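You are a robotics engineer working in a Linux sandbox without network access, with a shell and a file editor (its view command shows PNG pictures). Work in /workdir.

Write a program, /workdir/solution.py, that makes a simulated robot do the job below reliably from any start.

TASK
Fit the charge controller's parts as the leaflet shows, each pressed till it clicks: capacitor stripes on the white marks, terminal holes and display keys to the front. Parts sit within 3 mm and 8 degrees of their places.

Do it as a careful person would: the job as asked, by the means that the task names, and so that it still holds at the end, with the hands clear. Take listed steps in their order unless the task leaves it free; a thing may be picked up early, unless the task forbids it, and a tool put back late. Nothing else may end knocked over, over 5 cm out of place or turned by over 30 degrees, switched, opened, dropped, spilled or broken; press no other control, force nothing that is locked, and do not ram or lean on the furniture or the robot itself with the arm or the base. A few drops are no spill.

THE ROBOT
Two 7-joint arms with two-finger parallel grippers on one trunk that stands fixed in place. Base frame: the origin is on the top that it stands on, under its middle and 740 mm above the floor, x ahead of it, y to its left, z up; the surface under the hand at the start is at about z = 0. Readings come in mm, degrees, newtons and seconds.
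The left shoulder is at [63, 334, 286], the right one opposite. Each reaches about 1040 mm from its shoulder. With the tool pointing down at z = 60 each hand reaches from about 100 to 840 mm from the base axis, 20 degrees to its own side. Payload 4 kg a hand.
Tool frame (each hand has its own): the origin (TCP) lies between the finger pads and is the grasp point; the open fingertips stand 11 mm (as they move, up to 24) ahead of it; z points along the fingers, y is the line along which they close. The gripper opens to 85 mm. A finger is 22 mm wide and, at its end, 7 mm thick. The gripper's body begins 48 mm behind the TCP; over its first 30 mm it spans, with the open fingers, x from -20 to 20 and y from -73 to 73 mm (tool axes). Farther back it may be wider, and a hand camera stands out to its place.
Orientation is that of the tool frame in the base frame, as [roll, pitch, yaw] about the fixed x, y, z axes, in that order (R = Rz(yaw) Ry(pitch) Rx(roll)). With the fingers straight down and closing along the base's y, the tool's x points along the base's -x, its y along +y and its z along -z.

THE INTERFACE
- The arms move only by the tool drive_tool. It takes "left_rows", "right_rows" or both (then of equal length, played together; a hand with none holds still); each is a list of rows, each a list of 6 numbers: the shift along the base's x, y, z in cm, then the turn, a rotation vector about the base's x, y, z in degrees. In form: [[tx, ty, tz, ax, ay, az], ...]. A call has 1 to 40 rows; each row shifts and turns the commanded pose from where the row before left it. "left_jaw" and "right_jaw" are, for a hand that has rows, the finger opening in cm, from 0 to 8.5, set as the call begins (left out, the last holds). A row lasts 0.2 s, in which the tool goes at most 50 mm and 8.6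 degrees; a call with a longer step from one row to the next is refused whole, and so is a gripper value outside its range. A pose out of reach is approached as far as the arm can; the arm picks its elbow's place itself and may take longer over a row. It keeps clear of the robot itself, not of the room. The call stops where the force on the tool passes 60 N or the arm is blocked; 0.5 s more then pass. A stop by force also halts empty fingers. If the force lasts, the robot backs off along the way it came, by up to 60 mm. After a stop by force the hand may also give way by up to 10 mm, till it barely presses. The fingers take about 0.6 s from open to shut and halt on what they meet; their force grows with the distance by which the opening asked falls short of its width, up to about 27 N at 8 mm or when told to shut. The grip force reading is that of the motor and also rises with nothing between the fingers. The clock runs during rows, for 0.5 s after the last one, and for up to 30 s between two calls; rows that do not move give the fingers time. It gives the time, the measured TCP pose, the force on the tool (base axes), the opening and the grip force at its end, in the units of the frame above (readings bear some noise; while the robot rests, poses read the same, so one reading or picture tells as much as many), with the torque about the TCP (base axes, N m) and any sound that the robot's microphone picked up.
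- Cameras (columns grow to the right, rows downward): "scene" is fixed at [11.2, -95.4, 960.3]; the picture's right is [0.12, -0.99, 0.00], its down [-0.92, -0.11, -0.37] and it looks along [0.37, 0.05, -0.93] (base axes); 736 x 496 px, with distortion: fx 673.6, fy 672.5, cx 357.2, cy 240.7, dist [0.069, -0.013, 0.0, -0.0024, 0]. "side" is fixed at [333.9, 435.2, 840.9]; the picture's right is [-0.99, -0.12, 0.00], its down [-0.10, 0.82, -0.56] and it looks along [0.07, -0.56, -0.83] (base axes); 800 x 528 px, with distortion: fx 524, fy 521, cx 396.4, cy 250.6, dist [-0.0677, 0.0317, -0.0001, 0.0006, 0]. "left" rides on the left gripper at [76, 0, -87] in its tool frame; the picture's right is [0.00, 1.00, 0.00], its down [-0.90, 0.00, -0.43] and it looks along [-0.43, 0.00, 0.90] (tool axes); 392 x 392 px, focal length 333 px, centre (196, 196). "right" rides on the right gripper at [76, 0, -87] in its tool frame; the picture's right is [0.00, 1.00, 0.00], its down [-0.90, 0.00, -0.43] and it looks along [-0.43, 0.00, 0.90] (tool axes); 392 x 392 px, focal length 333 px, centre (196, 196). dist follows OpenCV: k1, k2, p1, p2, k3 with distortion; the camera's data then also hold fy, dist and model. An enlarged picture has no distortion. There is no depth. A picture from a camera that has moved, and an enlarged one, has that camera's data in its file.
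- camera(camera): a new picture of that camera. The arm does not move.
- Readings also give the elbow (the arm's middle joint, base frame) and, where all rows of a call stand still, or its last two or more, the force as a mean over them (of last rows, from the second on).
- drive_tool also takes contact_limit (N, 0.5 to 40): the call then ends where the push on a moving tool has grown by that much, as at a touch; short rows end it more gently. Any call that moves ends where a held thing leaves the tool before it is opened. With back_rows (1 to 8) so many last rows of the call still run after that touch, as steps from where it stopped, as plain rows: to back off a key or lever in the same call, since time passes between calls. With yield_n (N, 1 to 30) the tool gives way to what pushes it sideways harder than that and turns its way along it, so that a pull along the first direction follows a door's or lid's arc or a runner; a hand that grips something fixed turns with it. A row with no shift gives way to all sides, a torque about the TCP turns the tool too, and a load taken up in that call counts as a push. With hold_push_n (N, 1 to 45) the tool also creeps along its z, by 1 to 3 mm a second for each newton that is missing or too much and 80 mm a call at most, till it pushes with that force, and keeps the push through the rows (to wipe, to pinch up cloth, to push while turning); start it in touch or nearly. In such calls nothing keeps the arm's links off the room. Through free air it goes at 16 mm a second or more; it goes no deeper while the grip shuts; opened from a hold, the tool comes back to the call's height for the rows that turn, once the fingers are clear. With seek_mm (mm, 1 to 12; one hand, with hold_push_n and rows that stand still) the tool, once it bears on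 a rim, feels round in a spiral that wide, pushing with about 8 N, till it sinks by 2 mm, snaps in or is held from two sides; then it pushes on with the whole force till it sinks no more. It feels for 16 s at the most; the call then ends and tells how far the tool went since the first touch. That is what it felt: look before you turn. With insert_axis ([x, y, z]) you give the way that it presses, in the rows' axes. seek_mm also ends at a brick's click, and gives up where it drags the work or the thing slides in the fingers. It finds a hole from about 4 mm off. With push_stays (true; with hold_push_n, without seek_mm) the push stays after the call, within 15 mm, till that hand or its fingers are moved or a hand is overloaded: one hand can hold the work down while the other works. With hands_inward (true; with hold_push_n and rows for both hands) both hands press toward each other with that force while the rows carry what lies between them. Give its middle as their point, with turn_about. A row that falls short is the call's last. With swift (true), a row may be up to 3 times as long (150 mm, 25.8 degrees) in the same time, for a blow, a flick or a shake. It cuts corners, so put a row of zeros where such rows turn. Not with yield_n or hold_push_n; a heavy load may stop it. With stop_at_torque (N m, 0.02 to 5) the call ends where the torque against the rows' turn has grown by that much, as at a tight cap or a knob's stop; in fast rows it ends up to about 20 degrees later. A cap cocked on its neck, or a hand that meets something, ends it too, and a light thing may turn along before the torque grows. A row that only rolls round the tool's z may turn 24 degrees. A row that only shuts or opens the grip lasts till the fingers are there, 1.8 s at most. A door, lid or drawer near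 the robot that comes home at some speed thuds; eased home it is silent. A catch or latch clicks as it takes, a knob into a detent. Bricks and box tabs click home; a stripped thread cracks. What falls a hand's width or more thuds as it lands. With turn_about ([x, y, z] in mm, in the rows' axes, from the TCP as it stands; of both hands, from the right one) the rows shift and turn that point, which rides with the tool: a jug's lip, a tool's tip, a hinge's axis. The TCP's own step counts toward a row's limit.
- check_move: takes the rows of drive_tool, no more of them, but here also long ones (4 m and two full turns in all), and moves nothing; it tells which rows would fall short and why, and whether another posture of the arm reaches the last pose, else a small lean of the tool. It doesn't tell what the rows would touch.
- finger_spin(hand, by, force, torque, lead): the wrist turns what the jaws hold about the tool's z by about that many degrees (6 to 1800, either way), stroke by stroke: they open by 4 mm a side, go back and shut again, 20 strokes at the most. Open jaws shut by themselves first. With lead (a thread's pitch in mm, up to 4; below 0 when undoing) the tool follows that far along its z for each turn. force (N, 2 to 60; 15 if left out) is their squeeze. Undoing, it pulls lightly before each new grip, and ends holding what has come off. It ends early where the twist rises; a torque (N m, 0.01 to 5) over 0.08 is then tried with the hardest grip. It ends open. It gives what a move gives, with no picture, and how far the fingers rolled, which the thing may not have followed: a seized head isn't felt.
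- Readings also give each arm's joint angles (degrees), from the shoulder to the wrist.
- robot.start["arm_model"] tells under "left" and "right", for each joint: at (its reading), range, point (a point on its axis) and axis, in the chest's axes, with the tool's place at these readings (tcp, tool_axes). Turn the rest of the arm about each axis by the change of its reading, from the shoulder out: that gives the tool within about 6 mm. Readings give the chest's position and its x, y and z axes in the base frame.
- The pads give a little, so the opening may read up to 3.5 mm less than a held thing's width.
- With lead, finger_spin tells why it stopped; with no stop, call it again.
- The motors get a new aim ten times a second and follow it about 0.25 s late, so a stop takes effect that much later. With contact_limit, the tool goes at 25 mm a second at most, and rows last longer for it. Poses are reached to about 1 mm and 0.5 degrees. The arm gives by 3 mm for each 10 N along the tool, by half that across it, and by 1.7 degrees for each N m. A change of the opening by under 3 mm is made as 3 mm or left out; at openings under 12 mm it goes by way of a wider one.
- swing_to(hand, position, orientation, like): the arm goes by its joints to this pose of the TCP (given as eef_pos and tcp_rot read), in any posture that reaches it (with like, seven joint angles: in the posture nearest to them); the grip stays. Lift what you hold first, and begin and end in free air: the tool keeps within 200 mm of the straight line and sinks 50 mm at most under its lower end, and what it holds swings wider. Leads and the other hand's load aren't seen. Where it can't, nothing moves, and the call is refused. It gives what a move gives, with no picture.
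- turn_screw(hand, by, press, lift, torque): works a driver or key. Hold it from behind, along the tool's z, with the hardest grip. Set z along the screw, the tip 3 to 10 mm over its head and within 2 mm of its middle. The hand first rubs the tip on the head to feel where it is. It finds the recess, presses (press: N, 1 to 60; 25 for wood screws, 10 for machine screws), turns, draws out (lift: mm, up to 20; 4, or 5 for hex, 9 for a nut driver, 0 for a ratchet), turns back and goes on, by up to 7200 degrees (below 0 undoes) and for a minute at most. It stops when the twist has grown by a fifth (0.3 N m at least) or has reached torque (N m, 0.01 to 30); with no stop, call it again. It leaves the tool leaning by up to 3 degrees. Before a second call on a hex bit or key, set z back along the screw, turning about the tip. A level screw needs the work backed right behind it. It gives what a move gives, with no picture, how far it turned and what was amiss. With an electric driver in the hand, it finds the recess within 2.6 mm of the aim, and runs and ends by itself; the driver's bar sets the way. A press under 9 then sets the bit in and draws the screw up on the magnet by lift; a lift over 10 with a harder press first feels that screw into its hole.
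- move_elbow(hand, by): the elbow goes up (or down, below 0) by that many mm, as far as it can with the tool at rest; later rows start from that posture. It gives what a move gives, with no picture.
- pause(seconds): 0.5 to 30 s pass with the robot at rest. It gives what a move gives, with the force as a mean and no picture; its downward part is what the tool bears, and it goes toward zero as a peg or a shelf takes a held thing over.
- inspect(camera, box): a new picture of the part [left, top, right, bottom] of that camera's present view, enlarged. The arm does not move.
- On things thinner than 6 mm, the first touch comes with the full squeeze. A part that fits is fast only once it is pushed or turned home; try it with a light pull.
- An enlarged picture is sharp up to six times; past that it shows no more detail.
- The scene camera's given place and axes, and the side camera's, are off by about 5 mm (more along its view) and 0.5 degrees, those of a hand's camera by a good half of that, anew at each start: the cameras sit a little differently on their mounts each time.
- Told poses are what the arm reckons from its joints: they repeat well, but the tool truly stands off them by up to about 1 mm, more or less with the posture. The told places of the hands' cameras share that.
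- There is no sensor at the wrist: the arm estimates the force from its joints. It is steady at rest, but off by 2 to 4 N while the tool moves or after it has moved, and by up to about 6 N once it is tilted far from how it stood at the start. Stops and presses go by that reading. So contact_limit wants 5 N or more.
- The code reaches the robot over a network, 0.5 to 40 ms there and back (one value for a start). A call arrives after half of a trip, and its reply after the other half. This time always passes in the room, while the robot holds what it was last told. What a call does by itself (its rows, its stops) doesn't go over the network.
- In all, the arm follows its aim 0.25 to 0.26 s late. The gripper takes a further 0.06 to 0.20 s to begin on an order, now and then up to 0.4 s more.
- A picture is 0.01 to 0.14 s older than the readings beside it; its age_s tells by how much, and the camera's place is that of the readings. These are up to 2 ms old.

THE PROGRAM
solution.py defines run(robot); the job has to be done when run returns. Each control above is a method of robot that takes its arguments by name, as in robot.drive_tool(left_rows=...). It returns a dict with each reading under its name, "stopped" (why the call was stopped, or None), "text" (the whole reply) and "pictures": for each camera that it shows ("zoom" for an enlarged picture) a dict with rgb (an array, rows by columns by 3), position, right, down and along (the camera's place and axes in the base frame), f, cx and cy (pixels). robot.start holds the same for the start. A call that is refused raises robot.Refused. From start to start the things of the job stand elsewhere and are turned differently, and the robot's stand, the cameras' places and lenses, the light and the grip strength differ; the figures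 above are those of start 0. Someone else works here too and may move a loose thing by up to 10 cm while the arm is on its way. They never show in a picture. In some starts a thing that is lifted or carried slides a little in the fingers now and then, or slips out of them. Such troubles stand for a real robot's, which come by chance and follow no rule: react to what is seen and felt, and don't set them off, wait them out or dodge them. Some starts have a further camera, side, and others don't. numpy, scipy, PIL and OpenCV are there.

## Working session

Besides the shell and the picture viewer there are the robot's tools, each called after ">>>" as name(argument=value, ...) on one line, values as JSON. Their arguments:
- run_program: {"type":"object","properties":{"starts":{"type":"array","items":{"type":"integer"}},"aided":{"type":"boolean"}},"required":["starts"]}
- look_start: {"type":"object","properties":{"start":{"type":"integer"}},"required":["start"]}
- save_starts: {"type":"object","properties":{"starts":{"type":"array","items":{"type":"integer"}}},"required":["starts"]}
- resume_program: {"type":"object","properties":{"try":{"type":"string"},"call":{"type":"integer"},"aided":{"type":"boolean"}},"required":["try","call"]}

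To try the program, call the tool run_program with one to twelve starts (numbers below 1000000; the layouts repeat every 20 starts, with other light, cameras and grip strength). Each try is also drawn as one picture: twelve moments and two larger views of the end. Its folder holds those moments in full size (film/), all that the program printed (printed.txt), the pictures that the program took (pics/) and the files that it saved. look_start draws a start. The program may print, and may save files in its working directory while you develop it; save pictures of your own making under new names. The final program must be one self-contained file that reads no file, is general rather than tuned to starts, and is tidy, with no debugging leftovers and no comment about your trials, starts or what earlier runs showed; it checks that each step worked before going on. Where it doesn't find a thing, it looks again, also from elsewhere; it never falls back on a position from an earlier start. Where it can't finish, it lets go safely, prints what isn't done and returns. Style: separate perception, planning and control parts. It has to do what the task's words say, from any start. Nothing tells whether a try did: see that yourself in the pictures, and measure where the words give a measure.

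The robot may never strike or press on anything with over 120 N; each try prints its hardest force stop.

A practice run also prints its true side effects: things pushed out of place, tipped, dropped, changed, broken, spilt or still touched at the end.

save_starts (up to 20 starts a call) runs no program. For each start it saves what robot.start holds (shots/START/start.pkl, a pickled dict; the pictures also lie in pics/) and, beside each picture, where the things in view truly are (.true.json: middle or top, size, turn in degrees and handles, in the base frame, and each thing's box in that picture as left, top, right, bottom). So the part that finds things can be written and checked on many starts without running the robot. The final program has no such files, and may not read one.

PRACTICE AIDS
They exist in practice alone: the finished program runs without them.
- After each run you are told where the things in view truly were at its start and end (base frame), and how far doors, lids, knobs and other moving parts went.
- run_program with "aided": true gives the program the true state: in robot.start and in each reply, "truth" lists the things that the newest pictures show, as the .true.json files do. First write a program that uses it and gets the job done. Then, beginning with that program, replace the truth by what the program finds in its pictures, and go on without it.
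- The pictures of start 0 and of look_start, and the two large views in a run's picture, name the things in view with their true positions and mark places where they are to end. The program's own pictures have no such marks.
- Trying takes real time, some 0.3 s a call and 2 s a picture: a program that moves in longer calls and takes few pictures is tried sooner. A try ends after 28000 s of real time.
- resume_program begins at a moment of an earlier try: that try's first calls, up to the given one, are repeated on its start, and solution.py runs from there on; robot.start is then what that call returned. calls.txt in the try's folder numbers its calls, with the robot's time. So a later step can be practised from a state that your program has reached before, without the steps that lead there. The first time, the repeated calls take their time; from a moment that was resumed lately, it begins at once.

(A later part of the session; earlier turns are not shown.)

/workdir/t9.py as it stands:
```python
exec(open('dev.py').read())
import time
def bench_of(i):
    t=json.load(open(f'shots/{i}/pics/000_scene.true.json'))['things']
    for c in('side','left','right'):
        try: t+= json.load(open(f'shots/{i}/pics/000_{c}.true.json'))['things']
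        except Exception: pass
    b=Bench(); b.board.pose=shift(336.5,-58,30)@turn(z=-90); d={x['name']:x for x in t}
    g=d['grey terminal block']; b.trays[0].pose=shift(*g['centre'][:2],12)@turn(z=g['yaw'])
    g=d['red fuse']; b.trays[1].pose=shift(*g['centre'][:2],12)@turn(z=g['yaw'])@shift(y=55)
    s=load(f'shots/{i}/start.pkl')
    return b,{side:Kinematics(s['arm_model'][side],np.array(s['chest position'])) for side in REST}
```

```bash
cd /workdir && cat src/34_bench.py src/40_plan.py src/41_kin.py src/42_grasp.py
```

```text
@dataclass(eq=False)
class Fixture:
    """The board or a tray, with the arm on whose side it stands."""
    name: str
    shape: Shape
    side: str
    pose: np.ndarray


@dataclass(eq=False)
class Site:
    """A seat on the board or a slot in a tray."""
    fixture: Fixture
    place: np.ndarray

    @property
    def pose(self):
        return self.fixture.pose @ self.place


@dataclass(eq=False)
class Part:
    """A part and the slot that it came in. It stands in a site, or else is loose at a pose, or is missing."""
    kind: Kind
    slot: Site
    site: Site = None
    loose: np.ndarray = None
    fitted: bool = False

    @property
    def pose(self):
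        return self.site.pose if self.site else self.loose

    def put(self, pose):
        self.site, self.loose = None, pose


class Bench:
    """What is known of the board, the trays and the parts."""

    def __init__(self):
        self.board = Fixture("board", BOARD, "left", None)
        self.trays = [Fixture(f"{side} tray", TRAY, side, None) for side in ("left", "right")]
        slots = [(kind, Site(tray, shift(x, y) @ turn(z=angle)))
                 for tray, packing in zip(self.trays, PACKING) for kind, x, y, angle in packing]
        self.parts = [Part(kind, slot, slot) for kind, slot in slots]

    def contents(self, fixture):
        """A fixture and the parts that stand in it, in its own frame."""
        return [(fixture.shape, np.eye(4))] + [(part.kind.shape, part.site.place) for part in self.parts
                                               if part.site and part.site.fixture is fixture]

    def things(self, *but):
        """Each shape on the bench with its pose, leaving out some."""
        return ([(each.shape, each.pose) for each in (self.board, *self.trays) if each not in but] +
                [(part.kind.shape, part.pose) for part in self.parts if part not in but and part.pose is not None])


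def find_fixture(view, contents, middle, radius, headings):
    """A fixture's pose in a hand's picture, from its own edges and those of the parts in it."""
    _, guess = locate(view, contents, middle, radius, headings)
    whole = Shape([replace(solid, pose=pose @ solid.pose) for shape, pose in contents for solid in shape.solids], 2.0)
    guess = best_trial([view], whole, guess, guess @ trials(span(4, 1), span(4, 1), 0, 0, 0, span(2, 1)), [], 0.7)
    return fit_pose([view], whole, guess, (3, 3, 1, 0.05, 0.05, 2), reaches=(2.0, 1.0, 0.7))


def likelier(plain, bold, margin=0.08):
    """Of two fits the first, unless the second is clearly better."""
    return bold if bold.support > plain.support + margin else plain


def find_upright(views, kind, guess, others, reach):
    """A part that stands upright within `reach` of `guess`."""
    swivel = 0.5 if kind.round else 3.0
    spread = (3, 3, 0.3 * len(views) ** 2, 0.01, 0.01, swivel)
    near = guess @ trials(span(reach, 0.8), span(reach, 0.8), 0, 0, 0, span(swivel, 3))
    starts = guess, best_trial(views[-1:], kind.shape, guess, near, others)
    return likelier(*(fit_pose(views, kind.shape, start, spread, others) for start in starts), margin=0.0)


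def find_held(view, kind, held, others):
    """An upright part between the fingers, which was at `held` in the tool's frame and may have slid down."""
    expected = view.tool @ held
    sunk = expected @ trials(0, 0, np.arange(-9, 4, 0.3), 0, 0, 0)
    start = best_trial([view], kind.shape, expected, sunk, others, blur=0.3)
    still = fit_pose([view], kind.shape, expected, (0.03, 0.03, 0.3, 0.05, 0.05, 0.05), others, (0.7, 0.5))
    slid = fit_pose([view], kind.shape, start, (0.03, 0.03, 1.0, 0.05, 0.05, 0.05), others, (0.7, 0.5))
    return likelier(still, slid)


def find_proud(view, kind, seat, others):
    """A part that stands in its seat, though perhaps not home."""
    start = best_trial([view], kind.shape, seat, seat @ trials(0, 0, np.arange(-1, kind.lead + 1, 0.4), 0, 0, 0), others)
    return fit_pose([view], kind.shape, start, (0.5, 0.5, 1, 1, 1, 1), others, (1.5, 1.0, 0.5))

# ==========================================================================
# Planning
# ==========================================================================

def tool_pose(position, angle, pitch=0.0):
    """Fingers down, the tool's x (the camera's side) towards `angle`; at a pitch of 25 the camera looks straight down."""
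    return shift(*position) @ turn(z=angle) @ turn(x=180) @ turn(y=pitch)


def looking_at(point, distance, angle, pitch=0.0):
    """The tool's pose at which its camera has `point` in the middle of the picture."""
    camera = tool_pose((0, 0, 0), angle, pitch) @ CAMERA_MOUNT
    return tool_pose(np.asarray(point) - carry(camera, (0, 0, distance)), angle, pitch)


def path(start, end, step):
    """Poses along the straight way from one to the other."""
    way = offset(start, end)
    count = int(np.ceil(max(length(way[:3]) / step, length(way[3:]) / 8.0, 1)))
    return [start @ nudge(way * part / count) for part in range(1, count + 1)]


def raised(pose, height):
    """The pose, lifted to that height if it is lower."""
    return shift(z=max(height - pose[2, 3], 0.0)) @ pose


REST = {"left": tool_pose((300, 320, 220), 270), "right": tool_pose((300, -350, 220), 270)}
RAISED = {"left": tool_pose((412, 329, 660), 360, 40), "right": tool_pose((412, -329, 660), 360, 40)}
CALIBRATION_LOOKS = ((260, 270, 25), (210, 270, -5), (240, 360, 10), (210, 450, 0), (260, 450, 25))
TRAVEL_HEIGHT = 125.0

# Where on the bench each fixture is sought, at which headings, and the steps from there to further viewpoints.
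REGIONS = {"board": ((330, -50, BOARD_HEIGHT), np.arange(-150, -29, 7.5)),
           "left tray": ((330, 190, TRAY_HEIGHT), np.arange(-180, 1, 7.5)),
           "right tray": ((330, -290, TRAY_HEIGHT), np.arange(-180, 1, 7.5))}
SEARCH_STEPS = ((0, 0, 0), (100, 0, 0), (-100, 0, 0), (0, 90, 0), (0, -90, 0))

# Where a part that meets its seat's rim is tried next: across and along the line on which the fingers close.
FEELERS = ((0, 0), (0, 0), (0.8, 0), (-0.8, 0), (0, 0.6), (0, -0.6), (1.6, 0), (-1.6, 0))


def overview(point, arm):
    """A pose from which an arm's camera looks down on the point and a good way round it."""
    poses = [looking_at(point, 340, angle, pitch) for pitch in (20, 5) for angle in (270, 450, 315, 405, 360)]
    return min(poses, key=lambda pose: arm.posture(pose)[0] + 0.3 * lean(pose))


def squeezed(kind, held):
    """A part's pose in the tool's frame once the pads have centred it and laid it flat."""
    middle = kind.middle(held)
    nearest = held[1, :3].copy()
    if kind.round:
        nearest[2] = 0.0
    else:
        nearest[np.abs(nearest) < np.abs(nearest).max()] = 0.0
    swing = np.degrees(np.cross(held[:3, :3] @ unit(nearest), (0, 1, 0)))
    centred = shift(*middle * (1, 0, 1)) @ turn(*swing) @ shift(*-middle) @ held
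    return centred


def bends(matrix):
    """The two sets of turns about z, y and z that make up a rotation."""
    bend = np.degrees(np.arccos(np.clip(matrix[2, 2], -1, 1)))
    first = np.degrees(np.arctan2(matrix[1, 2], matrix[0, 2]))
    last = heading(inverse(turn(z=first) @ turn(y=bend)) @ matrix)
    return np.array([first, bend, last]), wrapped(np.array([first + 180, -bend, last + 180]))


class Kinematics:
    """An arm's joints: where they put the tool, and which posture suits a pose of the tool."""

    MARGINS = np.array([30, 15, 30, 2.5, 30, 10, 20])
    SIDEWAYS = 100.0

    def __init__(self, model, chest):
        self.angles, self.ranges = np.array(model["at"]), np.array(model["range"])
        self.points, self.axes = np.array(model["point"]) + chest, np.array(model["axis"])
        self.tool = shift(*np.array(model["tcp"]) + chest)
        self.tool[:3, :3] = np.array(model["tool_axes"]).T
        links = self.links(np.zeros(7))
        joints = [carry(links[i], self.points[i]) for i in (1, 3, 5)] + [self.pose(np.zeros(7))[:3, 3]]
        self.shoulder, (self.upper, self.fore, self.hand) = joints[0], length(np.diff(joints, axis=0))
        self.senses = np.array([np.sign((link[:3, :3] @ axis).sum()) for link, axis in zip(links, self.axes)])

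    def links(self, angles):
        links = [np.eye(4)]
        for point, axis, change in zip(self.points, self.axes, angles - self.angles):
            links.append(links[-1] @ shift(*point) @ turn(*axis * change) @ shift(*-point))
        return links

    def pose(self, angles):
        return self.links(angles)[7] @ self.tool

    def outboard(self, points):
        """How far the points stand out beside the room that the robot takes itself."""
        return max(np.abs(np.asarray(points)[..., 1]).max() - abs(self.shoulder[1]) - self.SIDEWAYS, 0.0)

    def solve(self, tool, swivel):
        """The strain and the joint angles for a tool pose, the elbow turned by `swivel` from its highest place."""
        wrist = carry(tool, (0, 0, -self.hand))
        reach, way = length(wrist - self.shoulder), unit(wrist - self.shoulder)
        along = (reach ** 2 + self.upper ** 2 - self.fore ** 2) / (2 * reach)
        if reach > self.upper + self.fore - 8 or along >= self.upper:
            return np.inf, None
        hinge = turn(*way * swivel)[:3, :3] @ unit(np.cross(UP, way))
        upper = (way * along + np.cross(way, hinge) * np.sqrt(self.upper ** 2 - along ** 2)) / self.upper
        elbow = self.shoulder + upper * self.upper
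        frame = np.eye(4)
        frame[:3, :3] = np.c_[np.cross(hinge, upper), hinge, upper]
        fold = np.degrees(np.arccos(np.clip(upper @ unit(wrist - elbow), -1, 1)))
        first = min(bends(frame), key=lambda a: abs(a[0]) + abs(a[2]))
        last = min(bends(inverse(frame @ turn(y=fold)) @ tool @ turn(z=180)), key=lambda a: abs(a[0]))
        angles = np.r_[first, fold, last] * self.senses
        if (np.abs(angles - self.ranges.mean(axis=1)) > np.ptp(self.ranges, axis=1) / 2 - self.MARGINS).any():
            return np.inf, None
        camera = carry(tool, CAMERA_MOUNT[:3, 3] * 0.5)
        strain = (swivel / 25) ** 2 + ((angles[[2, 4, 6]] / (90, 90, 120)) ** 2).sum()
        return strain + (self.outboard([elbow, wrist, camera]) / 10) ** 2, angles

    def posture(self, *tools):
        """The least strain with which the arm takes all these poses, and its joint angles for the first."""
        best = np.inf, None
        for swivel in sorted(span(45, 15), key=abs):
            if (swivel / 25) ** 2 < best[0]:
                strains, angles = zip(*(self.solve(tool, swivel) for tool in tools))
                if max(strains) < best[0]:
                    best = max(strains), angles[0]
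        return best

    def dip(self, start, end):
        """How far the tool sinks under its lower end while the joints go from one posture to the other."""
        heights = [self.pose(start + (end - start) * share)[2, 3] for share in np.linspace(0, 1, 9)]
        return min(heights[0], heights[-1]) - min(heights)

class HeightMap:
    """How high the things on the bench stand, with a margin round each."""

    CORNER, SIZE = np.array([-100, -800]), np.array([1000, 1600])

    def __init__(self, placed):
        self.cells = np.zeros(self.SIZE[::-1], np.float32)
        hulls = [carry(pose, hull) for shape, pose in placed for hull in shape.hulls]
        for hull in sorted(hulls, key=lambda points: points[:, 2].max()):
            outline = cv2.convexHull(np.round((hull[:, :2] - self.CORNER) * 16).astype(np.int32))
            cv2.fillConvexPoly(self.cells, outline, max(float(hull[:, 2].max()), 0.0), shift=4)
        self.cells = cv2.dilate(self.cells, cv2.getStructuringElement(cv2.MORPH_ELLIPSE, (3, 3)))

    def heights(self, points):
        x, y = np.clip(np.round(points[..., :2] - self.CORNER).astype(int), 0, self.SIZE - 1).T
        return self.cells[y, x].T

    def clearance(self, points):
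        return float((points[:, 2] - self.heights(points)).min())


def lattice(xs, ys, zs, spacing):
    axes = [np.linspace(low, high, int((high - low) / spacing) + 2) for low, high in (xs, ys, zs)]
    return np.array(np.meshgrid(*axes)).reshape(3, -1).T


@lru_cache(maxsize=None)
def hand_points(width, opening):
    """Points that fill the hand, in the tool's frame, while its fingers go between these two openings."""
    tip, inner, outer = fingertip(width), width / 2, opening / 2
    finger = np.concatenate([lattice((-11, 11), (inner, outer + 7), (tip - 37, tip), 3),
                             lattice((-8, 8), (outer + 7, outer + 14), (tip - 37, tip - 9), 4),
                             lattice((-20, 20), (inner, outer + 36), (-60, tip - 40), 8)])
    return np.concatenate([finger, finger * (1, -1, 1), lattice((-40, 40), (-48, 48), (-140, -78), 16),
                           lattice((-20, 20), (-48, 48), (-78, -48), 12), lattice((40, 105), (-24, 24), (-125, -75), 10),
                           lattice((-46, 46), (-46, 46), (-350, -140), 23)])


@dataclass
class Grasp:
    """Where the tool takes a part, how wide the part is there, and how far the fingers open for it."""
    tool: np.ndarray
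    width: float
    opening: float
    cost: float


def closing_lines(kind, pose):
    """The nearly level directions along which the fingers can grip a part: direction, width and cost."""
    if not kind.round:
        usual = 0 if kind is DISPLAY else 1
        lines = [(pose[:3, axis], kind.size[axis], 6.0 * (axis != usual)) for axis in (0, 1)]
    elif lean(pose) < 8 or lean(pose) > 172:
        lines = [(pose[:3, :3] @ turn(z=angle)[:3, 1], kind.size[0], abs(angle) / 45) for angle in range(-75, 91, 15)]
    else:
        lines = [(unit(np.cross(UP, pose[:3, 2])), kind.size[0], 0.0)]
    return [(unit(line * (1, 1, 0)), width, cost) for line, width, cost in lines if abs(line[2]) < 0.6]


def grasps(kind, pose, pitches, relief):
    """The ways to take a part where it lies, without touching anything else."""
    corners = carry(pose, kind.shape.corners)
    middle, top = kind.middle(pose), corners[:, 2].max()
    lowest = pose[2, 3] + kind.tips if lean(pose) < 8 else corners[:, 2].min() + 1.5
    for line, width, cost in closing_lines(kind, pose):
        pad = lattice((-11, 11), (0, 0), (fingertip(width) - 37, fingertip(width)), 1.5)
        for sense, pitch in product((1, -1), pitches):
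            tool = tool_pose((0, 0, 0), np.degrees(np.arctan2(sense * line[0], -sense * line[1])), pitch)
            points = carry(tool, pad)
            for rise, gap in product((0, 2, 4), (12, 6)):
                height = lowest + rise - points[:, 2].min()
                touching = points[points[:, 2] + height < top]
                if top - lowest - rise < 2.5:
                    break
                placed = shift(*(middle - touching.mean(axis=0))[:2], height) @ tool
                if relief.clearance(carry(placed, hand_points(width, width + gap))) > 0.5:
                    yield Grasp(placed, width, width + gap, cost + (pitch / 12) ** 2 + rise + 12 / gap)
                    break


@dataclass
class Plan:
    """An arm, its grasp, and the pose to which it brings the part."""
    side: str
    grasp: Grasp
    goal: np.ndarray
    cost: float


def is_foreign(arm, place):
    """Whether a place lies well on the other arm's side."""
    return (place[1] + 60) * np.sign(arm.shoulder[1]) < -110


def before(tool):
    """The pose from which the hand looks at what it is going to take."""
    return raised(tool @ shift(z=-75), TRAVEL_HEIGHT)


def plan_press(part, relief, arms):
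    """The side and the tool's pose for pressing on a part's top with shut fingers, or None."""
    top = carry(part.pose, (0, 0, part.kind.size[2] + fingertip(0)))
    options = []
    for (side, arm), angle in product(arms.items(), heading(part.pose) + np.arange(0, 360, 45)):
        tool = tool_pose(top, angle)
        strain, angles = arm.posture(before(tool), tool)
        if angles is not None and relief.clearance(carry(shift(z=-2) @ tool, hand_points(0, 0))) > 0:
            options.append((strain, side, tool))
    return min(options, key=lambda option: option[0])[1:] if options else None


def plan_move(part, goals, pitches, relief, arms):
    """The easiest way to bring a part to one of the goal poses in one grasp, or None."""
    best = None
    for grasp in sorted(grasps(part.kind, part.pose, pitches, relief), key=lambda grasp: grasp.cost):
        if best and grasp.cost > best.cost:
            break
        held = squeezed(part.kind, inverse(grasp.tool) @ part.pose)
        for goal in goals:
            tool = goal @ inverse(held)
            if relief.clearance(carry(tool, hand_points(grasp.width, grasp.width + 5))) < 0.3:
                continue
            for side, arm in arms.items():
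                cost = grasp.cost + 50 * is_foreign(arm, part.pose[:3, 3]) + ((180 - lean(tool)) / 20) ** 2
                if best is None or cost < best.cost:
                    cost += arm.posture(before(grasp.tool), grasp.tool)[0] + arm.posture(raised(tool, TRAVEL_HEIGHT), tool)[0]
                if cost < (best.cost if best else np.inf):
                    best = Plan(side, grasp, goal, cost)
    return best
```

```bash
cd /workdir && cat src/50_arm.py src/60_job.py dbg.py
```

```text
# ==========================================================================
# Control
# ==========================================================================

class Setback(Exception):
    """A step didn't work."""


class Mislaid(Setback):
    """A part isn't where it was thought to be."""


class Dropped(Setback):
    """A part has left the fingers."""


class Arm:
    """One arm with its gripper and its camera.

    The tool's told position is steadily a little off the one that its
    camera's place implies. All poses here are those of the camera.
    """

    def __init__(self, robot, side):
        self.robot, self.side, self.reply = robot, side, robot.start
        self.lens = robot.start["pictures"][side]
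        self.kinematics = Kinematics(robot.start["arm_model"][side], np.array(robot.start["chest position"]))
        self.correction, self.clicked, self.load = np.eye(4), False, None
        self.pose = self.aim = View(self.lens).tool
        self.bias = self.pose[:3, 3] - self.reading("eef_pos")

    def reading(self, name):
        return np.array(self.reply[f"{self.side}_{name}"], float)

    @property
    def opening(self):
        return float(self.reading("opening"))

    def fingers(self):
        return gripper_shape(self.opening), self.pose

    def take(self, reply):
        """Notes what a move reports. Tells whether it ran to its end."""
        self.reply = reply
        self.pose = shift(*self.reading("eef_pos") + self.bias)
        self.pose[:3, :3] = Rotation.from_euler("xyz", self.reading("tcp_rot"), degrees=True).as_matrix()
        self.clicked |= any(sound in str(reply.get("heard")) for sound in ("snap", "click"))
        if self.load and self.opening < 2.5:
            self.load, self.aim = None, self.pose
            raise Dropped("it slipped out of the fingers")
        return not reply["stopped"]

    def drive(self, rows, jaw=None, **options):
        options[f"{self.side}_rows"] = [[float(value) for value in row] for row in rows]
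        if jaw is not None:
            options[f"{self.side}_jaw"] = float(np.clip(jaw, 0, 85)) / 10
        return self.take(self.robot.drive_tool(**options))

    def move(self, *targets, jaw=None, step=40.0, rest=2, **options):
        """Goes straight through the targets. Tells whether it got to the last one."""
        poses = [self.aim]
        for target in targets:
            poses += path(poses[-1], target, step)
        rows = [np.r_[(b[:3, 3] - a[:3, 3]) / 10, rotation_vector(b @ inverse(a))] for a, b in zip(poses, poses[1:])]
        rows += [np.zeros(6)] * rest
        ended = all(self.drive(rows[first:first + 40], jaw, **options) for first in range(0, len(rows), 40))
        return self.arrive(targets[-1], ended)

    def arrive(self, target, ended):
        miss = offset(self.pose, target)
        there = ended and length(miss[:3]) < 3.0 and length(miss[3:]) < 1.5
        self.aim = target if there else self.pose
        return there

    def swing(self, target, angles):
        """Goes by the joints to a pose, in the posture nearest to these angles. Tells whether the arm would."""
        turns = Rotation.from_matrix(target[:3, :3]).as_euler("xyz", degrees=True)
        try:
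            reply = self.robot.swing_to(hand=self.side, position=(target[:3, 3] - self.bias).tolist(),
                                        orientation=turns.tolist(), like=angles.tolist())
        except self.robot.Refused:
            note("REFUSED", self.reading("joint angles"), angles)
            return False
        self.arrive(target, self.take(reply))
        if reply["stopped"]:
            raise Setback("the arm was stopped on its way")
        return True

    def travel(self, target, *later):
        """Goes up, and across to over the target, in a posture that also suits the poses that come later."""
        above = raised(target, TRAVEL_HEIGHT)
        _, goal = self.kinematics.posture(above, *later)
        if goal is None:
            raise Setback("out of reach")
        if self.aim[2, 3] < TRAVEL_HEIGHT - 3 and not self.move(raised(self.aim, TRAVEL_HEIGHT), rest=1):
            raise Setback("the arm was stopped on its way up")
        for _ in range(6):
            now = self.reading("joint angles")
            if self.kinematics.dip(now, goal) < 15 and self.swing(above, goal):
                return
            stages = (now + share * (goal - now) for share in (0.5, 0.25))
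            if not any(self.swing(raised(self.kinematics.pose(stage), TRAVEL_HEIGHT + 15), stage) for stage in stages):
                self.move(shift(*unit(above[:3, 3] + 100 * UP - self.aim[:3, 3]) * 60) @ self.aim)
        raise Setback("no way there")

    def push(self, force):
        """Presses straight down with that force."""
        self.drive([np.zeros(6)] * 4, hold_push_n=force, insert_axis=[0, 0, -1])
        self.aim = self.pose

    def set_jaw(self, opening):
        self.drive([np.zeros(6)] * 3, opening)

    def release(self):
        """Lets go of the load and draws back."""
        self.load = None
        self.set_jaw(self.opening + 5)
        self.move(shift(z=25) @ self.aim, step=10, rest=0)

    def look(self, point=None, radius=None):
        """A picture of the hand's camera; with a point, enlarged to the ball of that radius round it."""
        if point is None:
            reply = self.robot.camera(camera=self.side)
        else:
            size, focal = self.lens["rgb"].shape[0], self.lens["f"]
            local = carry(inverse(self.pose @ CAMERA_MOUNT @ self.correction), point)
            half = int(np.clip(radius * focal / local[2], size / 12 + 1, size / 2))
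            middle = np.clip(local[:2] / local[2] * focal + (self.lens["cx"], self.lens["cy"]), half, size - half)
            left, top = (int(value) - half for value in middle)
            reply = self.robot.inspect(camera=self.side, box=[left, top, left + 2 * half, top + 2 * half])
        picture, = reply["pictures"].values()
        view = View(picture, self.correction)
        self.bias += 0.25 * (view.tool[:3, 3] - self.reading("eef_pos") - self.bias)
        self.pose = view.tool
        return view


class Job:
    """The steps of the work, each checked before the next."""

    def __init__(self, robot):
        self.robot, self.bench = robot, Bench()
        self.arms = {side: Arm(robot, side) for side in REST}
        self.reach = {side: arm.kinematics for side, arm in self.arms.items()}

    def use(self, side, place=(0, 0, 0)):
        """The arm of that side, once the other is out of its way to that place."""
        arm = self.arms[side]
        other, = (each for each in self.arms.values() if each is not arm)
        aside = (RAISED if is_foreign(arm.kinematics, place) else REST)[other.side]
        if length(offset(other.pose, aside)[:3]) > 10:
            other.travel(aside)
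        return arm

    def survey(self):
        """Finds the board and the trays, and how the hands' cameras sit."""
        bench, board = self.bench, self.bench.board
        view = View(self.robot.start["pictures"]["scene"])
        for fixture in (board, *bench.trays):
            middle, headings = REGIONS[fixture.name]
            _, fixture.pose = locate(view, bench.contents(fixture), middle, 200, headings)
        self.sight(self.use(board.side), board)
        for tray in bench.trays:
            arm, views = self.use(tray.side), []
            for look in CALIBRATION_LOOKS:
                arm.travel(looking_at(board.pose[:3, 3], *look))
                views.append(arm.look(board.pose[:3, 3], 125))
            arm.correction, board.pose, support = calibrate(views, board.pose)
            note("cal", arm.side, offset(np.eye(4), arm.correction), board.pose[:3, 3], heading(board.pose), support)
            self.sight(arm, tray)

    def sight(self, arm, fixture):
        """Looks for a fixture where it was last seen, and failing that from other places."""
        region, headings = REGIONS[fixture.name]
        middles = [fixture.pose[:3, 3], *(np.add(region, step) for step in SEARCH_STEPS)]
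        for middle in middles:
            for _ in range(2):
                arm.travel(overview(middle, arm.kinematics))
                fit = find_fixture(arm.look(), self.bench.contents(fixture), middle, 130, headings)
                note("fixture", fixture.name, offset(fixture.pose, fit.pose), fit.support)
                centred = length((fit.pose[:3, 3] - middle)[:2]) < 35
                if centred and fit.support > 0.33:
                    fixture.pose = fit.pose
                    return
                if centred or fit.support < 0.25:
                    break
                middle = fit.pose[:3, 3]
        raise Setback(f"the {fixture.name} is not to be seen")

    def around(self, arm, *but):
        return self.bench.things(*but) + [arm.fingers()]

    def pick(self, arm, part, grasp):
        """Takes a part out of its site. Gives its pose in the tool's frame."""
        kind, site = part.kind, part.site
        arm.travel(before(grasp.tool), grasp.tool)
        arm.move(before(grasp.tool), jaw=grasp.opening)
        views = [arm.look(kind.middle(site.pose), 35)]
        fit = find_upright(views, kind, site.pose, self.around(arm, part), 6)
        note("above", offset(site.pose, fit.pose), fit.support)
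        if fit.support < 0.55 or length(offset(site.pose, fit.pose)[:2]) > 5:
            raise Mislaid("it is not in its place")
        tool = fit.pose @ inverse(site.pose) @ grasp.tool
        if not (arm.move(shift(z=35) @ tool, contact_limit=15) and arm.move(tool, step=5, contact_limit=8)):
            raise Mislaid("the fingers met something")
        views.append(arm.look(kind.middle(fit.pose), 28))
        near = find_upright(views[1:], kind, fit.pose, self.around(arm, part), 1.6)
        pose = find_upright(views, kind, fit.pose, self.around(arm, part), 0).pose
        note("at", offset(fit.pose, pose), near.support)
        if near.support < 0.5:
            raise Mislaid("it is not between the fingers")
        arm.set_jaw(0)
        if abs(arm.opening - grasp.width) > 3:
            arm.set_jaw(grasp.opening)
            raise Mislaid("the fingers did not get hold of it")
        part.put(None)
        arm.load = part
        arm.move(shift(z=kind.lead + 4) @ arm.aim, step=4, rest=0)
        return squeezed(kind, inverse(views[-1].tool) @ pose)

    def sight_load(self, arm, held):
        """Where the part now sits between the fingers."""
        part = arm.load
        note("CUR", held)
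        view = arm.look(part.kind.middle(arm.pose @ held), 30)
        fit = find_held(view, part.kind, held, self.around(arm))
        note("hand", offset(view.tool @ held, fit.pose), fit.support)
        return inverse(view.tool) @ fit.pose

    def sight_board(self, arm):
        """Refines the board's pose from just over it. Tells whether it is still there."""
        board = self.bench.board
        fit = fit_pose([arm.look()], BOARD, board.pose, (1, 1, 1, 0.03, 0.03, 0.1), self.around(arm, board),
                       reaches=(1.5, 0.7, 0.5))
        note("board", offset(board.pose, fit.pose), fit.support)
        if fit.support > 0.6:
            board.pose = fit.pose
        return fit.support > 0.6

    def insert(self, arm, held, seat):
        """Feels the held part into its seat and presses it, as far as the grip bears it, till it clicks."""
        part, kind = arm.load, arm.load.kind
        entered = min(kind.lead - 1.2, 4.5)

        def height():
            return (arm.pose @ held)[2, 3] - seat.pose[2, 3]

        arm.travel(seat.pose @ inverse(held), seat.pose @ inverse(held))
        arm.clicked = False
        for attempt, miss in enumerate(FEELERS):
            arm.move(shift(z=kind.lead + 10) @ seat.pose @ inverse(held), step=5 if attempt else 40)
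            if not self.sight_board(arm):
                self.sight(arm, seat.fixture)
                arm.travel(seat.pose @ inverse(held), seat.pose @ inverse(held))
                continue
            held = self.sight_load(arm, held)
            tool = seat.pose @ inverse(held)
            tool = shift(*unit(tool[:3, 0] * (1, 1, 0)) * miss[0] + tool[:3, 1] * miss[1]) @ tool
            arm.move(shift(z=kind.lead + 2.5) @ tool, step=5)
            arm.move(shift(z=-3) @ tool, step=2, rest=0, contact_limit=6)
            note("touch", offset(seat.pose, arm.pose @ held))
            for force in (10, 15, 15 + 2 * attempt)[:3 if kind.stiff else 1]:
                if height() > entered and not arm.clicked:
                    arm.push(force)
                    note("rim", height())
            if height() <= entered or arm.clicked:
                break
        else:
            raise Setback("it does not go into its seat")
        for force in (15, 19, 23, 26):
            if not arm.clicked and height() > -1.5:
                arm.push(force)
                note("push", force, height(), arm.clicked)
        part.site, part.fitted = seat, arm.clicked
        arm.release()

    def press(self, part):
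        """Presses on the top of a part that stands in its seat, till it clicks."""
        kind, seat = part.kind, part.site
        plan = plan_press(part, HeightMap(self.bench.things(part)), self.reach)
        if plan is None:
            raise Setback("there is no room to press on it")
        arm, tool = self.use(plan[0]), plan[1]
        arm.travel(before(tool), tool)
        arm.move(before(tool), jaw=0)
        fit = find_proud(arm.look(kind.middle(seat.pose), 35), kind, seat.pose, self.around(arm, part))
        note("seated", offset(seat.pose, fit.pose), fit.support)
        if fit.support < 0.5:
            raise Mislaid("it does not stand in its seat")
        arm.clicked = False
        arm.move(shift(z=kind.lead + 4) @ tool)
        arm.move(shift(z=-3) @ tool, step=2, rest=0, contact_limit=6)
        for force in (15, 22, 29, 36):
            if not arm.clicked:
                arm.push(force)
                note("push", force, arm.pose[2, 3] - tool[2, 3], arm.clicked)
        part.fitted = arm.clicked
        arm.move(shift(z=25) @ arm.aim, step=10)

    def advance(self, part, seat):
        """Takes the next step towards fitting a part."""
        if part.site and part.site.fixture is seat.fixture:
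            return self.press(part)
        plan = plan_move(part, part.kind.turns(seat.pose), range(-20, 46, 5), HeightMap(self.bench.things(part)), self.reach)
        if plan is None:
            raise Setback("there is no way to take it")
        arm = self.use(plan.side, part.pose[:3, 3])
        held = self.pick(arm, part, plan.grasp)
        self.insert(arm, held, Site(seat.fixture, inverse(seat.fixture.pose) @ plan.goal))

    def fit(self, part, seat):
        for _ in range(5):
            try:
                self.advance(part, seat)
            except Dropped as trouble:
                note("TROUBLE", trouble)
                return study_drop(self, part)
            except Setback as trouble:
                note("TROUBLE", trouble)
                if part.site is None:
                    return study_drop(self, part)
                self.robot.camera(camera="scene")
                fixture = part.site.fixture
                self.sight(self.use(fixture.side), fixture)
            if part.fitted:
                return

    def fit_all(self):
        waiting = list(self.bench.parts)
        for kind, place in LEAFLET:
            part = next(part for part in waiting if part.kind is kind)
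            waiting.remove(part)
            note("=====", kind.name)
            self.fit(part, Site(self.bench.board, shift(*place)))


def run(robot):
    job = Job(robot)
    job.survey()
    job.fit_all()
    for arm in job.arms.values():
        arm.travel(REST[arm.side])


import pickle, sys
np.set_printoptions(precision=2,suppress=True,linewidth=200)
LOG=open('log.txt','w'); CALLS=[0]; NOTES=[]
HELD=[None]
def note(*a):
    if a[0] in('REF','CUR'): HELD[0]=a[1]; a=a[:1]
    s=' '.join(f'{x:.2f}' if isinstance(x,float) else str(x) for x in a); LOG.write(s+'\n'); LOG.flush(); NOTES.append(s)
    if s.startswith(('TROUBLE','REFUSED')): print(CALLS[0],[n for n in NOTES if n.startswith('=====')][-1:],s)
class Spy:
    def __init__(s,robot): s.r=robot; s.start=robot.start; s.Refused=robot.Refused
    def __getattr__(s,name):
        f=getattr(s.r,name)
        def g(**o):
            r=f(**o); CALLS[0]+=1
            if name in('drive_tool','swing_to'):
                h=o.get('hand') or ('left' if 'left_rows' in o else 'right')
                ex={k:v for k,v in r.items() if not k.startswith(('left','right','chest','stopped')) and k not in('text','pictures','truth','clock','arm_model')}
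                opt={k:v for k,v in o.items() if 'rows' not in k and k!='insert_axis'} if name=='drive_tool' else f"SWING to {np.round(o['position'],1)} like {np.round(o['like'])} got {np.round(r[h+'_joint angles'])} E{r[h+'_elbow']}"
                ex={k:v for k,v in ex.items() if 'so far' not in k}
                if any('leant' in k for k in ex): print(CALLS[0],ex)
                LOG.write(f"   #{CALLS[0]} {r['clock']} {h[0]} {r[h+'_eef_pos']} {r[h+'_tcp_rot']} F{r[h+'_force']} op {r[h+'_opening']}/{r[h+'_gripper_force']} E{r[h+'_elbow'][1]} {opt or ''} {(r['stopped'] or '')[:110]} {ex or ''}\n")
            elif r.get('pictures'):
                p=dict(list(r['pictures'].values())[0]); p['rgb']=cv2.imencode('.png',np.asarray(p['rgb'],np.uint8))[1].tobytes()
                arm=JOB[0].arms.get(o.get('camera')) if JOB else None
                m=dict(picture=p,camera=o.get('camera'),correction=arm.correction if arm else np.eye(4),opening=arm.opening if arm else 0,state=state() if JOB else None,truth=r.get('truth'),held=HELD[0])
                pickle.dump(m,open(f'v{CALLS[0]:03d}.pkl','wb'))
                LOG.write(f"   #{CALLS[0]} {name} {o.get('camera')}"+(f" aim-cam {offset(View(list(r["pictures"].values())[0]).tool,arm.pose)} bias {arm.bias}" if arm else '')+'\n')
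            LOG.flush()
            return r
        return g
JOB=[]
def state():
    j=JOB[0]; b=j.bench
    return dict(board=b.board.pose,trays=[t.pose for t in b.trays],parts=[(p.site and ([b.board,*b.trays].index(p.site.fixture),p.site.place),p.loose,p.fitted) for p in b.parts],load={s:a.load and b.parts.index(a.load) for s,a in j.arms.items()},arms={s:(a.correction,a.bias.copy(),a.pose) for s,a in j.arms.items()})
_init=Job.__init__
def init(self,robot): _init(self,robot); JOB[:]=[self]
Job.__init__=init
def study_drop(job,part):
    arm=min(job.arms.values(),key=lambda a:a.pose[2,3])
    at=arm.pose[:3,3]*(1,1,0)+(0,0,15); arm.load=None
    arm.set_jaw(85)
    for look in((300,270,25),(300,450,15)):
        try: arm.travel(looking_at(at,*look)); arm.look()
        except Setback: pass
    arm.travel(REST[arm.side]); job.robot.camera(camera='scene')
_run=run
def run(robot):
    _run(Spy(robot))
    print('clicked',sum(p.fitted for p in JOB[0].bench.parts),'rim',sum(n.startswith('rim') for n in NOTES),'calls',CALLS[0])
```

```bash
cd /workdir && cat sm.py dev.py ed.py mock.py; ls runs | tail -30
```

```text
import sys,re
for run in sys.argv[1:]:
    print('##',run); cur=None; n=0
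    for l in open(run+'/log.txt'):
        l=l.strip()
        m=re.match(r'#(\d+)',l)
        if m: n=m.group(1); continue
        w=l.split()
        if not w: continue
        v=[float(x) for x in re.findall(r'-?\d+\.\d*',l)]
        if w[0]=='=====':
            if cur: print(cur)
            cur=f'{n:>3} {w[1][:5]:5}'; continue
        if cur is None: continue
        if w[0]=='above': cur+=f' ab{v[-1]:.2f}'+(f'({v[0]:.0f},{v[1]:.0f})' if max(abs(v[0]),abs(v[1]))>2.5 else '')
        elif w[0]=='at': cur+=f' at{v[-1]:.2f}'
        elif w[0]=='hand': cur+=f' H{n}({v[0]:.1f},{v[1]:.1f},{v[2]:.1f}|{v[3]:.0f},{v[4]:.0f}){v[-1]:.2f}' if max(map(abs,v[:6]))>.7 else ''
        elif w[0]=='touch': cur+=f' T({v[0]:.1f},{v[1]:.1f},{v[2]:.1f})'
        elif w[0] in('rim','seek'): cur+=f' {w[0][0]}{v[0]:.1f}'
        elif w[0]=='push': cur+=f' {w[1]}:{v[0]:.1f}'+('!' if w[-1]=='True' else '')
        elif w[0]=='seated': cur+=f' S{v[2]:.1f}/{v[-1]:.2f}'
        elif w[0]=='TROUBLE': cur+=' '+l[:40]
    print(cur)
import glob,pickle,sys,json
exec(''.join(open(f).read() for f in sorted(glob.glob('/workdir/src/*.py'))))
np.set_printoptions(precision=2,suppress=True,linewidth=170)
def load(f): return pickle.load(open(f,'rb'))
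def save(f,im): cv2.imwrite(f,np.clip(im,0,255).astype(np.uint8)[...,::-1])
HE0={'left':nudge([-0.87,-2.83,1.94,-0.07,-0.05,-0.23]),'right':nudge([1.17,0.69,-5.08,-0.13,-0.16,0])}
def ortho(views,pose,xr,yr,z=0,s=8):
    X,Y=np.meshgrid(np.arange(xr[0]*s,xr[1]*s)/s,np.arange(yr[1]*s,yr[0]*s,-1)/s)
    P=carry(pose,np.stack([X,Y,0*X+z],-1)); out=np.zeros(X.shape+(3,),np.float32)
    for v in views:
        uv=v.project(P); m=v.inside(uv,-.5); out[m]=v.sample(uv)[m]
    return out
def overlay(e,pose,k=3,crop=None,img=None):
    v=e.view; im=cv2.resize(np.clip(v.rgb*1.25,0,255).astype(np.uint8),None,fx=k,fy=k,interpolation=cv2.INTER_CUBIC) if img is None else img
    if len(e.points):
      uv=(v.project(carry(pose,e.points))+.5)*k-.5; m=e.misses(pose); sc=v.focal[0]/np.linalg.norm(pose[:3,3]-v.eye)
      for p,w,x,d in zip(uv,e.weights,e.expected,m):
        if x<.03: continue
        c=(0,255,0) if w>.3*x and abs(d)<max(.35*sc,.8) else (255,0,255)
        cv2.circle(im,tuple(np.round(p*16).astype(int)),14,c,-1,cv2.LINE_AA,4)
    return im
def crop(im,v,P,r,k,out=300):
    c=(v.project(P)+.5)*k; rr=int(r*k*v.focal[0]/np.linalg.norm(P-v.eye))
    return cv2.resize(cv2.getRectSubPix(im,(2*rr,2*rr),tuple(c)),(out,out),interpolation=cv2.INTER_AREA)
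def mosaic(fs,he):
    ps=[load(f) for f in sorted(fs)]; n=max(int(f[-5]) for f in fs)+1
    p=dict(ps[0]); p['rgb']=np.vstack([np.hstack([q['rgb'] for q in ps[i:i+n]]) for i in range(0,len(ps),n)]); return View(p,he)
def grid(ims,n):
    ims=list(ims)
    while len(ims)%n: ims.append(ims[0]*0)
    return np.vstack([np.hstack(ims[i:i+n]) for i in range(0,len(ims),n)])
def rv(run,n):
    m=load(f'{run}/v{n:03d}.pkl'); f=[q for q in sorted(glob.glob(f'{run}/pics/*.json'),key=lambda q:int(q.split('/')[-1].split('_')[0])) if '/000_' not in q][sorted(int(q.split('/v')[-1][:-4]) for q in glob.glob(f'{run}/v*.pkl')).index(n)]
    p=json.load(open(f)); p['rgb']=cv2.imread(f[:-4]+'png')[...,::-1].copy()
    v=View(p,m['correction']); v.meta=m; return v
KINDS={k.name:k for k,_ in LEAFLET}
def wrist_angle(pose):
    x, y, _, _ = Rotation.from_matrix(pose[:3, :3]).as_quat()
    return 315 + wrapped(2 * np.degrees(np.arctan2(y, x)) - 315)

def rv(run,n):
    m=load(f'{run}/v{n:03d}.pkl'); p=dict(m['picture']); p['rgb']=cv2.imdecode(np.frombuffer(p['rgb'],np.uint8),1)
    v=View(p,m['correction']); v.meta=m; return v
def bench_from(m):
    b=Bench(); s=m['state']; b.board.pose=s['board']; F=[b.board,*b.trays]
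    for t,p in zip(b.trays,s['trays']): t.pose=p
    for p,(site,loose,fitted) in zip(b.parts,s['parts']): p.site,p.loose,p.fitted=site and Site(F[site[0]],site[1]),loose,fitted
    return b
def sub(f,a,b):
    f='src/'+f if not f.startswith(('dbg','dev')) else f
    s=open(f).read(); assert a in s,(f,a); open(f,'w').write(s.replace(a,b))
def cut(f,a,b,new):
    f='src/'+f if not f.startswith(('dbg','dev')) else f
    s=open(f).read(); i=s.index(a); j=s.index(b,i) if b else len(s); open(f,'w').write(s[:i]+new+s[j:])
import os,sys
exec(open('/workdir/t9.py').read())
def painted_board():
    out=[]
    for s in BOARD.solids:
        if not s.stroke: out.append(s); continue
        x,y,z=s.pose[:3,3]; a,b=s.half[:2]
        if s.round and a>3: out+=[spot(x,y,.0,2*a+.7,WHITE),spot(x,y,.03,2*a-.7,LACQUER)]
        elif not s.round: out+=[patch(x+i*a,y,0,.7,2*b,WHITE) for i in(1,-1)]+[patch(x,y+i*b,0,2*a,.7,WHITE) for i in(1,-1)]
    return Shape(out)
PB=painted_board()
class Mock:
    class Refused(Exception): pass
    def __init__(s,i,drop=None,done=0):
        s.start=load(f'/workdir/shots/{i}/start.pkl'); s.b,s.K=bench_of(i) if os.chdir('/workdir') is None else 0
        s.T={k:View(s.start['pictures'][k]).tool for k in REST}; s.bias={k:s.T[k][:3,3]-s.start[k+'_eef_pos'] for k in REST}
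        s.q={k:np.array(s.start[k+'_joint angles']) for k in REST}; s.op={k:85. for k in REST}; s.hold={}; s.t=0; s.drop=drop or {}; s.heard=None
    def reply(s,stopped=None):
        for k,(p,h) in s.hold.items(): p.put(s.T[k]@h)
        r=dict(stopped=stopped,clock=s.t,text='',pictures={},heard=s.heard); s.heard=None; s.t+=1
        for k in REST: r.update({k+'_eef_pos':np.round(s.T[k][:3,3]-s.bias[k],1).tolist(),k+'_tcp_rot':np.round(Rotation.from_matrix(s.T[k][:3,:3]).as_euler('xyz',degrees=True),2).tolist(),k+'_opening':s.op[k],k+'_joint angles':s.q[k].tolist(),k+'_force':[0,0,0],k+'_gripper_force':0,k+'_elbow':[0,0,0]})
        return r
    def swing_to(s,hand,position,orientation,like):
        s.T[hand]=shift(*position+s.bias[hand]); s.T[hand][:3,:3]=Rotation.from_euler('xyz',orientation,degrees=True).as_matrix(); s.q[hand]=np.array(like)
        if hand in s.hold and s.hold[hand][0].kind.name in s.drop:
            p,_=s.hold.pop(hand); p.put(s.drop.pop(p.kind.name)); s.op[hand]=0.; return s.reply('left')
        return s.reply()
    def site(s,p,P):
        for st in [Site(s.b.board,shift(*pl)) for k,pl in LEAFLET if k is p.kind]+[p.slot]:
            o=min((offset(t,P) for t in replace(p.kind,period=180).turns(st.pose)),key=lambda o:length(o[3:])); t=P@inverse(nudge(o))
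            if length(o[:2])<1.2 and length(o[3:5])<5 and (abs(o[5])<10 or p.kind is KNOB) and o[2]<p.kind.lead: return Site(st.fixture,inverse(st.fixture.pose)@t),o[2]
        return None,0
    def drive_tool(s,**o):
        k='left' if 'left_rows' in o else 'right'; jaw=o.get(k+'_jaw')
        if jaw is not None:
            jaw*=10
            if k in s.hold and jaw>s.op[k]:
                p,h=s.hold.pop(k); P=s.T[k]@h; st,_=s.site(p,P)
                if st: p.site=st
                else:
                    R=max(rests(p.kind),key=lambda R:R[2,:3]@P[2,:3]); sw=np.degrees(np.cross(P[:3,:3]@R[2,:3],UP)); Q=turn(*sw)@P; Q[:3,3]=P[:3,3]; Q[2,3]=R[2,3]; p.put(Q); print('  mock: laid at',Q[:3,3],lean(Q),'from z',carry(P,p.kind.shape.corners)[:,2].min())
            if k not in s.hold:
                for p in s.b.parts:
                    c=carry(inverse(s.T[k])@p.pose,np.concatenate(p.kind.shape.hulls[:1] if p.kind is not DISPLAY else p.kind.shape.hulls[1:2]) if p.kind not in(CHOKE,HEAT_SINK) else p.kind.shape.corners[(18 if p.kind is CHOKE else 0):])
                    if c[:,0].min()<11 and c[:,0].max()>-11 and c[:,2].min()<24 and np.abs(c[:,1]).max()<s.op[k]/2+1 and jaw<np.ptp(c[:,1]) and not p.fitted:
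                        s.hold[k]=p,squeezed(p.kind,inverse(s.T[k])@p.pose); jaw=min(p.kind.size,key=lambda w:abs(w-np.ptp(c[:,1]))); break
                s.op[k]=float(jaw)
        for r in o[k+'_rows']:
            T=turn(*r[3:])@s.T[k]; T[:3,3]=s.T[k][:3,3]+np.array(r[:3])*10; s.T[k]=T
            if k in s.hold and o.get('contact_limit') and r[2]<0:
                p,h=s.hold[k]; st,z=s.site(p,T@h)
                if st and z<1: s.T[k]=shift(z=1-z)@T; return s.reply('touch')
                c=carry(T@h,p.kind.shape.corners); gap=HeightMap(s.b.things(p)).clearance(c)
                if not st and gap<0 and (gap<-3 or c[:,2].min()<5): return s.reply('touch')
        if k in s.hold and o.get('hold_push_n',0)>17:
            p,h=s.hold[k]; st,z=s.site(p,s.T[k]@h)
            if st and st.fixture is s.b.board and z>.5: s.T[k]=shift(z=-z)@s.T[k]; s.heard='snap'; p.fitted=True
        elif o.get('hold_push_n',0)>17:
            for p in s.b.parts:
                if p.site and not p.fitted and p.site.fixture is s.b.board and length((p.pose[:3,3]-s.T[k][:3,3])[:2])<6: s.heard='snap'; p.fitted=True
        return s.reply()
    def camera(s,camera): return s.inspect(camera,None)
    def inspect(s,camera,box):
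        p=dict(s.start['pictures'][camera]); h,w=p['rgb'].shape[:2]
        if camera in REST:
            C=s.T[camera]@CAMERA_MOUNT; p.update(position=C[:3,3],right=C[:3,0],down=C[:3,1],along=C[:3,2])
        if box: z=w/(box[2]-box[0]); p.update(f=p['f']*z,cx=(p['cx']-box[0])*z,cy=(p['cy']-box[1])*z)
        v=View(p); th=[(PB if a is BOARD else a,b) for a,b in s.b.things()]+([(gripper_shape(s.op[camera]),s.T[camera])] if camera in REST else [])
        px=np.stack(np.meshgrid(np.arange(w),np.arange(h)),-1).astype(float); im=np.zeros((h,w,3)); ends=[v.project(carry(b,a.corners)) for a,b in th]
        for y in range(0,h,98):
            for x in range(0,w,98):
                near=[t for t,e in zip(th,ends) if (e.max(0)>(x-9,y-9)).all() and (e.min(0)<(x+107,y+107)).all()] or th[1:2]; q=px[y:y+98,x:x+98]
                im[y:y+98,x:x+98]=Scene(near).paint(v.eye,v.rays(q).reshape(-1,3))[0].reshape(q.shape[:2]+(3,))
        p['rgb']=np.clip(cv2.GaussianBlur(im,(0,0),.7)+np.random.randn(h,w,3)*1.5,0,255).astype(np.uint8)
        r=s.reply(); r['pictures']={camera:p}; return r
exec(open('/workdir/dbg.py').read())
if __name__=='__main__':
    m=Mock(int(sys.argv[1])); os.makedirs('/workdir/runs/mock',exist_ok=True); os.chdir('/workdir/runs/mock'); LOG=open('log.txt','w'); run(m)
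    print([p.kind.name for p in m.b.parts if not p.fitted])
002_start3
003_start0
004_start0
005_start0
006_start0
007_start0
008_start0
009_start1
010_start0
010_start16
011_start1
011_start17
013_start17
013_start2
013_start3
013_start4
013_start5
014_start5
015_start27
015_start28
015_start29
015_start30
015_start31
015_start32
015_start33
015_start34
015_start35
015_start5
mock
```

```bash
cd /workdir && grep -n -A28 "===== display" runs/015_start35/log.txt | cut -c1-260
```

```text
145:===== display module
146-   #102 191.3 r [294.4, -113.0, 126.6] [-179.9, -30.0, -89.8] F[0.0, -0.3, 0.8] op 18.5/0.1 E-91.8   
147-   #103 193.3 r [257.5, -306.1, 126.2] [-180.0, -39.7, -89.3] F[-1.8, 0.6, 1.6] op 18.5/0.0 E-80.0 SWING to [ 257.6 -305.6  126.4] like [  87.   38.   52.  133.    4.   47. -128.] got [  87.   36.   54.  135.    6.   46. -127.] E[79.1, -80.0, 623.0]  
148-   #104 194.9 r [257.6, -306.0, 126.1] [-180.0, -39.8, -89.3] F[-1.6, 0.6, 1.6] op 40.3/0.0 E-79.0 {'right_jaw': 4.0}  
149-   #105 inspect right aim-cam [-0.11  0.17  0.19 -0.12  0.05  0.01] bias [ 0.67  0.37 -1.4 ]
150-above [-0.02  0.21 -0.19  0.    0.   -0.05] 0.95
151-   #106 198.8 r [258.2, -353.5, 75.7] [-180.0, -39.8, -89.3] F[-0.8, 0.9, 2.6] op 40.3/0.1 E-41.9 {'contact_limit': 15}  
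152-   #107 201.3 r [257.8, -354.1, 40.1] [-180.0, -39.9, -89.3] F[-0.2, 0.6, 4.3] op 40.3/0.1 E-17.0 {'contact_limit': 8}  
153-   #108 inspect right aim-cam [-0.16 -0.02  0.2  -0.08 -0.01 -0.  ] bias [ 0.71  0.37 -1.35]
154-at [-0.1  -0.08  0.25 -0.    0.   -0.03] 0.97
155-   #109 202.9 r [259.1, -352.6, 42.3] [-179.9, -39.8, -89.3] F[2.4, 2.4, 10.4] op 19.2/30.8 E-19.0 {'right_jaw': 0.0}  
156-   #110 204.8 r [259.2, -352.6, 42.3] [-180.0, -39.9, -89.3] F[-0.8, 0.8, 2.9] op 40.1/0.2 E-18.2 {'right_jaw': 4.0}  
157-TROUBLE the fingers did not get hold of it
158-   #111 camera scene
159-   #112 206.2 r [258.7, -354.0, 125.8] [180.0, -39.8, -89.3] F[-0.6, -0.5, 1.9] op 40.1/0.1 E-81.9   
160-   #113 212.2 r [248.2, -311.0, 243.4] [180.0, -19.8, -0.3] F[-1.4, 1.6, -0.3] op 40.1/0.1 E-393.2 SWING to [ 248.2 -311.4  243.2] like [ 16. -29.  -0. 142.   7.  48. -20.] got [ 16. -29.   2. 142.   8.  49. -19.] E[-136.9, -393.2, 652.0]  
161-   #114 camera right aim-cam [-0.21 -0.02 -0.25 -0.04 -0.07  0.09] bias [ 0.71  0.38 -1.28]
162-fixture right tray [ 0.51 -0.57  1.52 -0.   -0.   -0.02] 0.57
163-   #115 219.2 r [257.3, -306.1, 126.0] [179.5, -40.1, -89.0] F[-3.0, 0.4, 1.4] op 40.1/0.0 E-80.0 SWING to [ 256.9 -306.1  126.3] like [  87.   38.   52.  133.    4.   47. -128.] got [  87.   36.   53.  135.    6.   46. -128.] E[83.0, -80.0, 623.1]  
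164-   #116 220.4 r [257.0, -306.0, 126.0] [179.5, -40.0, -89.0] F[-2.7, 0.4, 1.3] op 40.1/0.2 E-79.9 {'right_jaw': 4.0}  
165-   #117 inspect right aim-cam [-0.02 -0.13 -0.11 -0.08 -0.   -0.02] bias [ 0.78  0.37 -1.32]
166-above [-0.19 -0.51 -1.18  0.    0.    1.45] 0.97
167-   #118 224.2 r [256.1, -354.2, 76.2] [179.9, -40.1, -88.1] F[-0.6, 1.0, 2.3] op 40.1/0.1 E-41.1 {'contact_limit': 15}  
168-   #119 226.6 r [256.2, -354.4, 41.0] [180.0, -40.1, -88.1] F[-0.5, 1.0, 3.0] op 40.1/0.1 E-16.1 {'contact_limit': 8}  
169-   #120 inspect right aim-cam [-0.31  0.1   0.05 -0.05 -0.03 -0.04] bias [ 0.75  0.35 -1.34]
170-at [ 0.06 -0.04 -0.39 -0.    0.   -0.02] 0.97
171-   #121 228.3 r [257.3, -353.3, 43.2] [179.9, -40.2, -88.1] F[1.5, 2.9, 9.8] op 19.2/31.3 E-16.9 {'right_jaw': 0.0}  
172-   #122 230.2 r [257.3, -353.2, 43.2] [180.0, -40.1, -88.1] F[-0.6, 1.5, 2.0] op 40.1/0.1 E-17.1 {'right_jaw': 4.0}  
173-TROUBLE the fingers did not get hold of it
```

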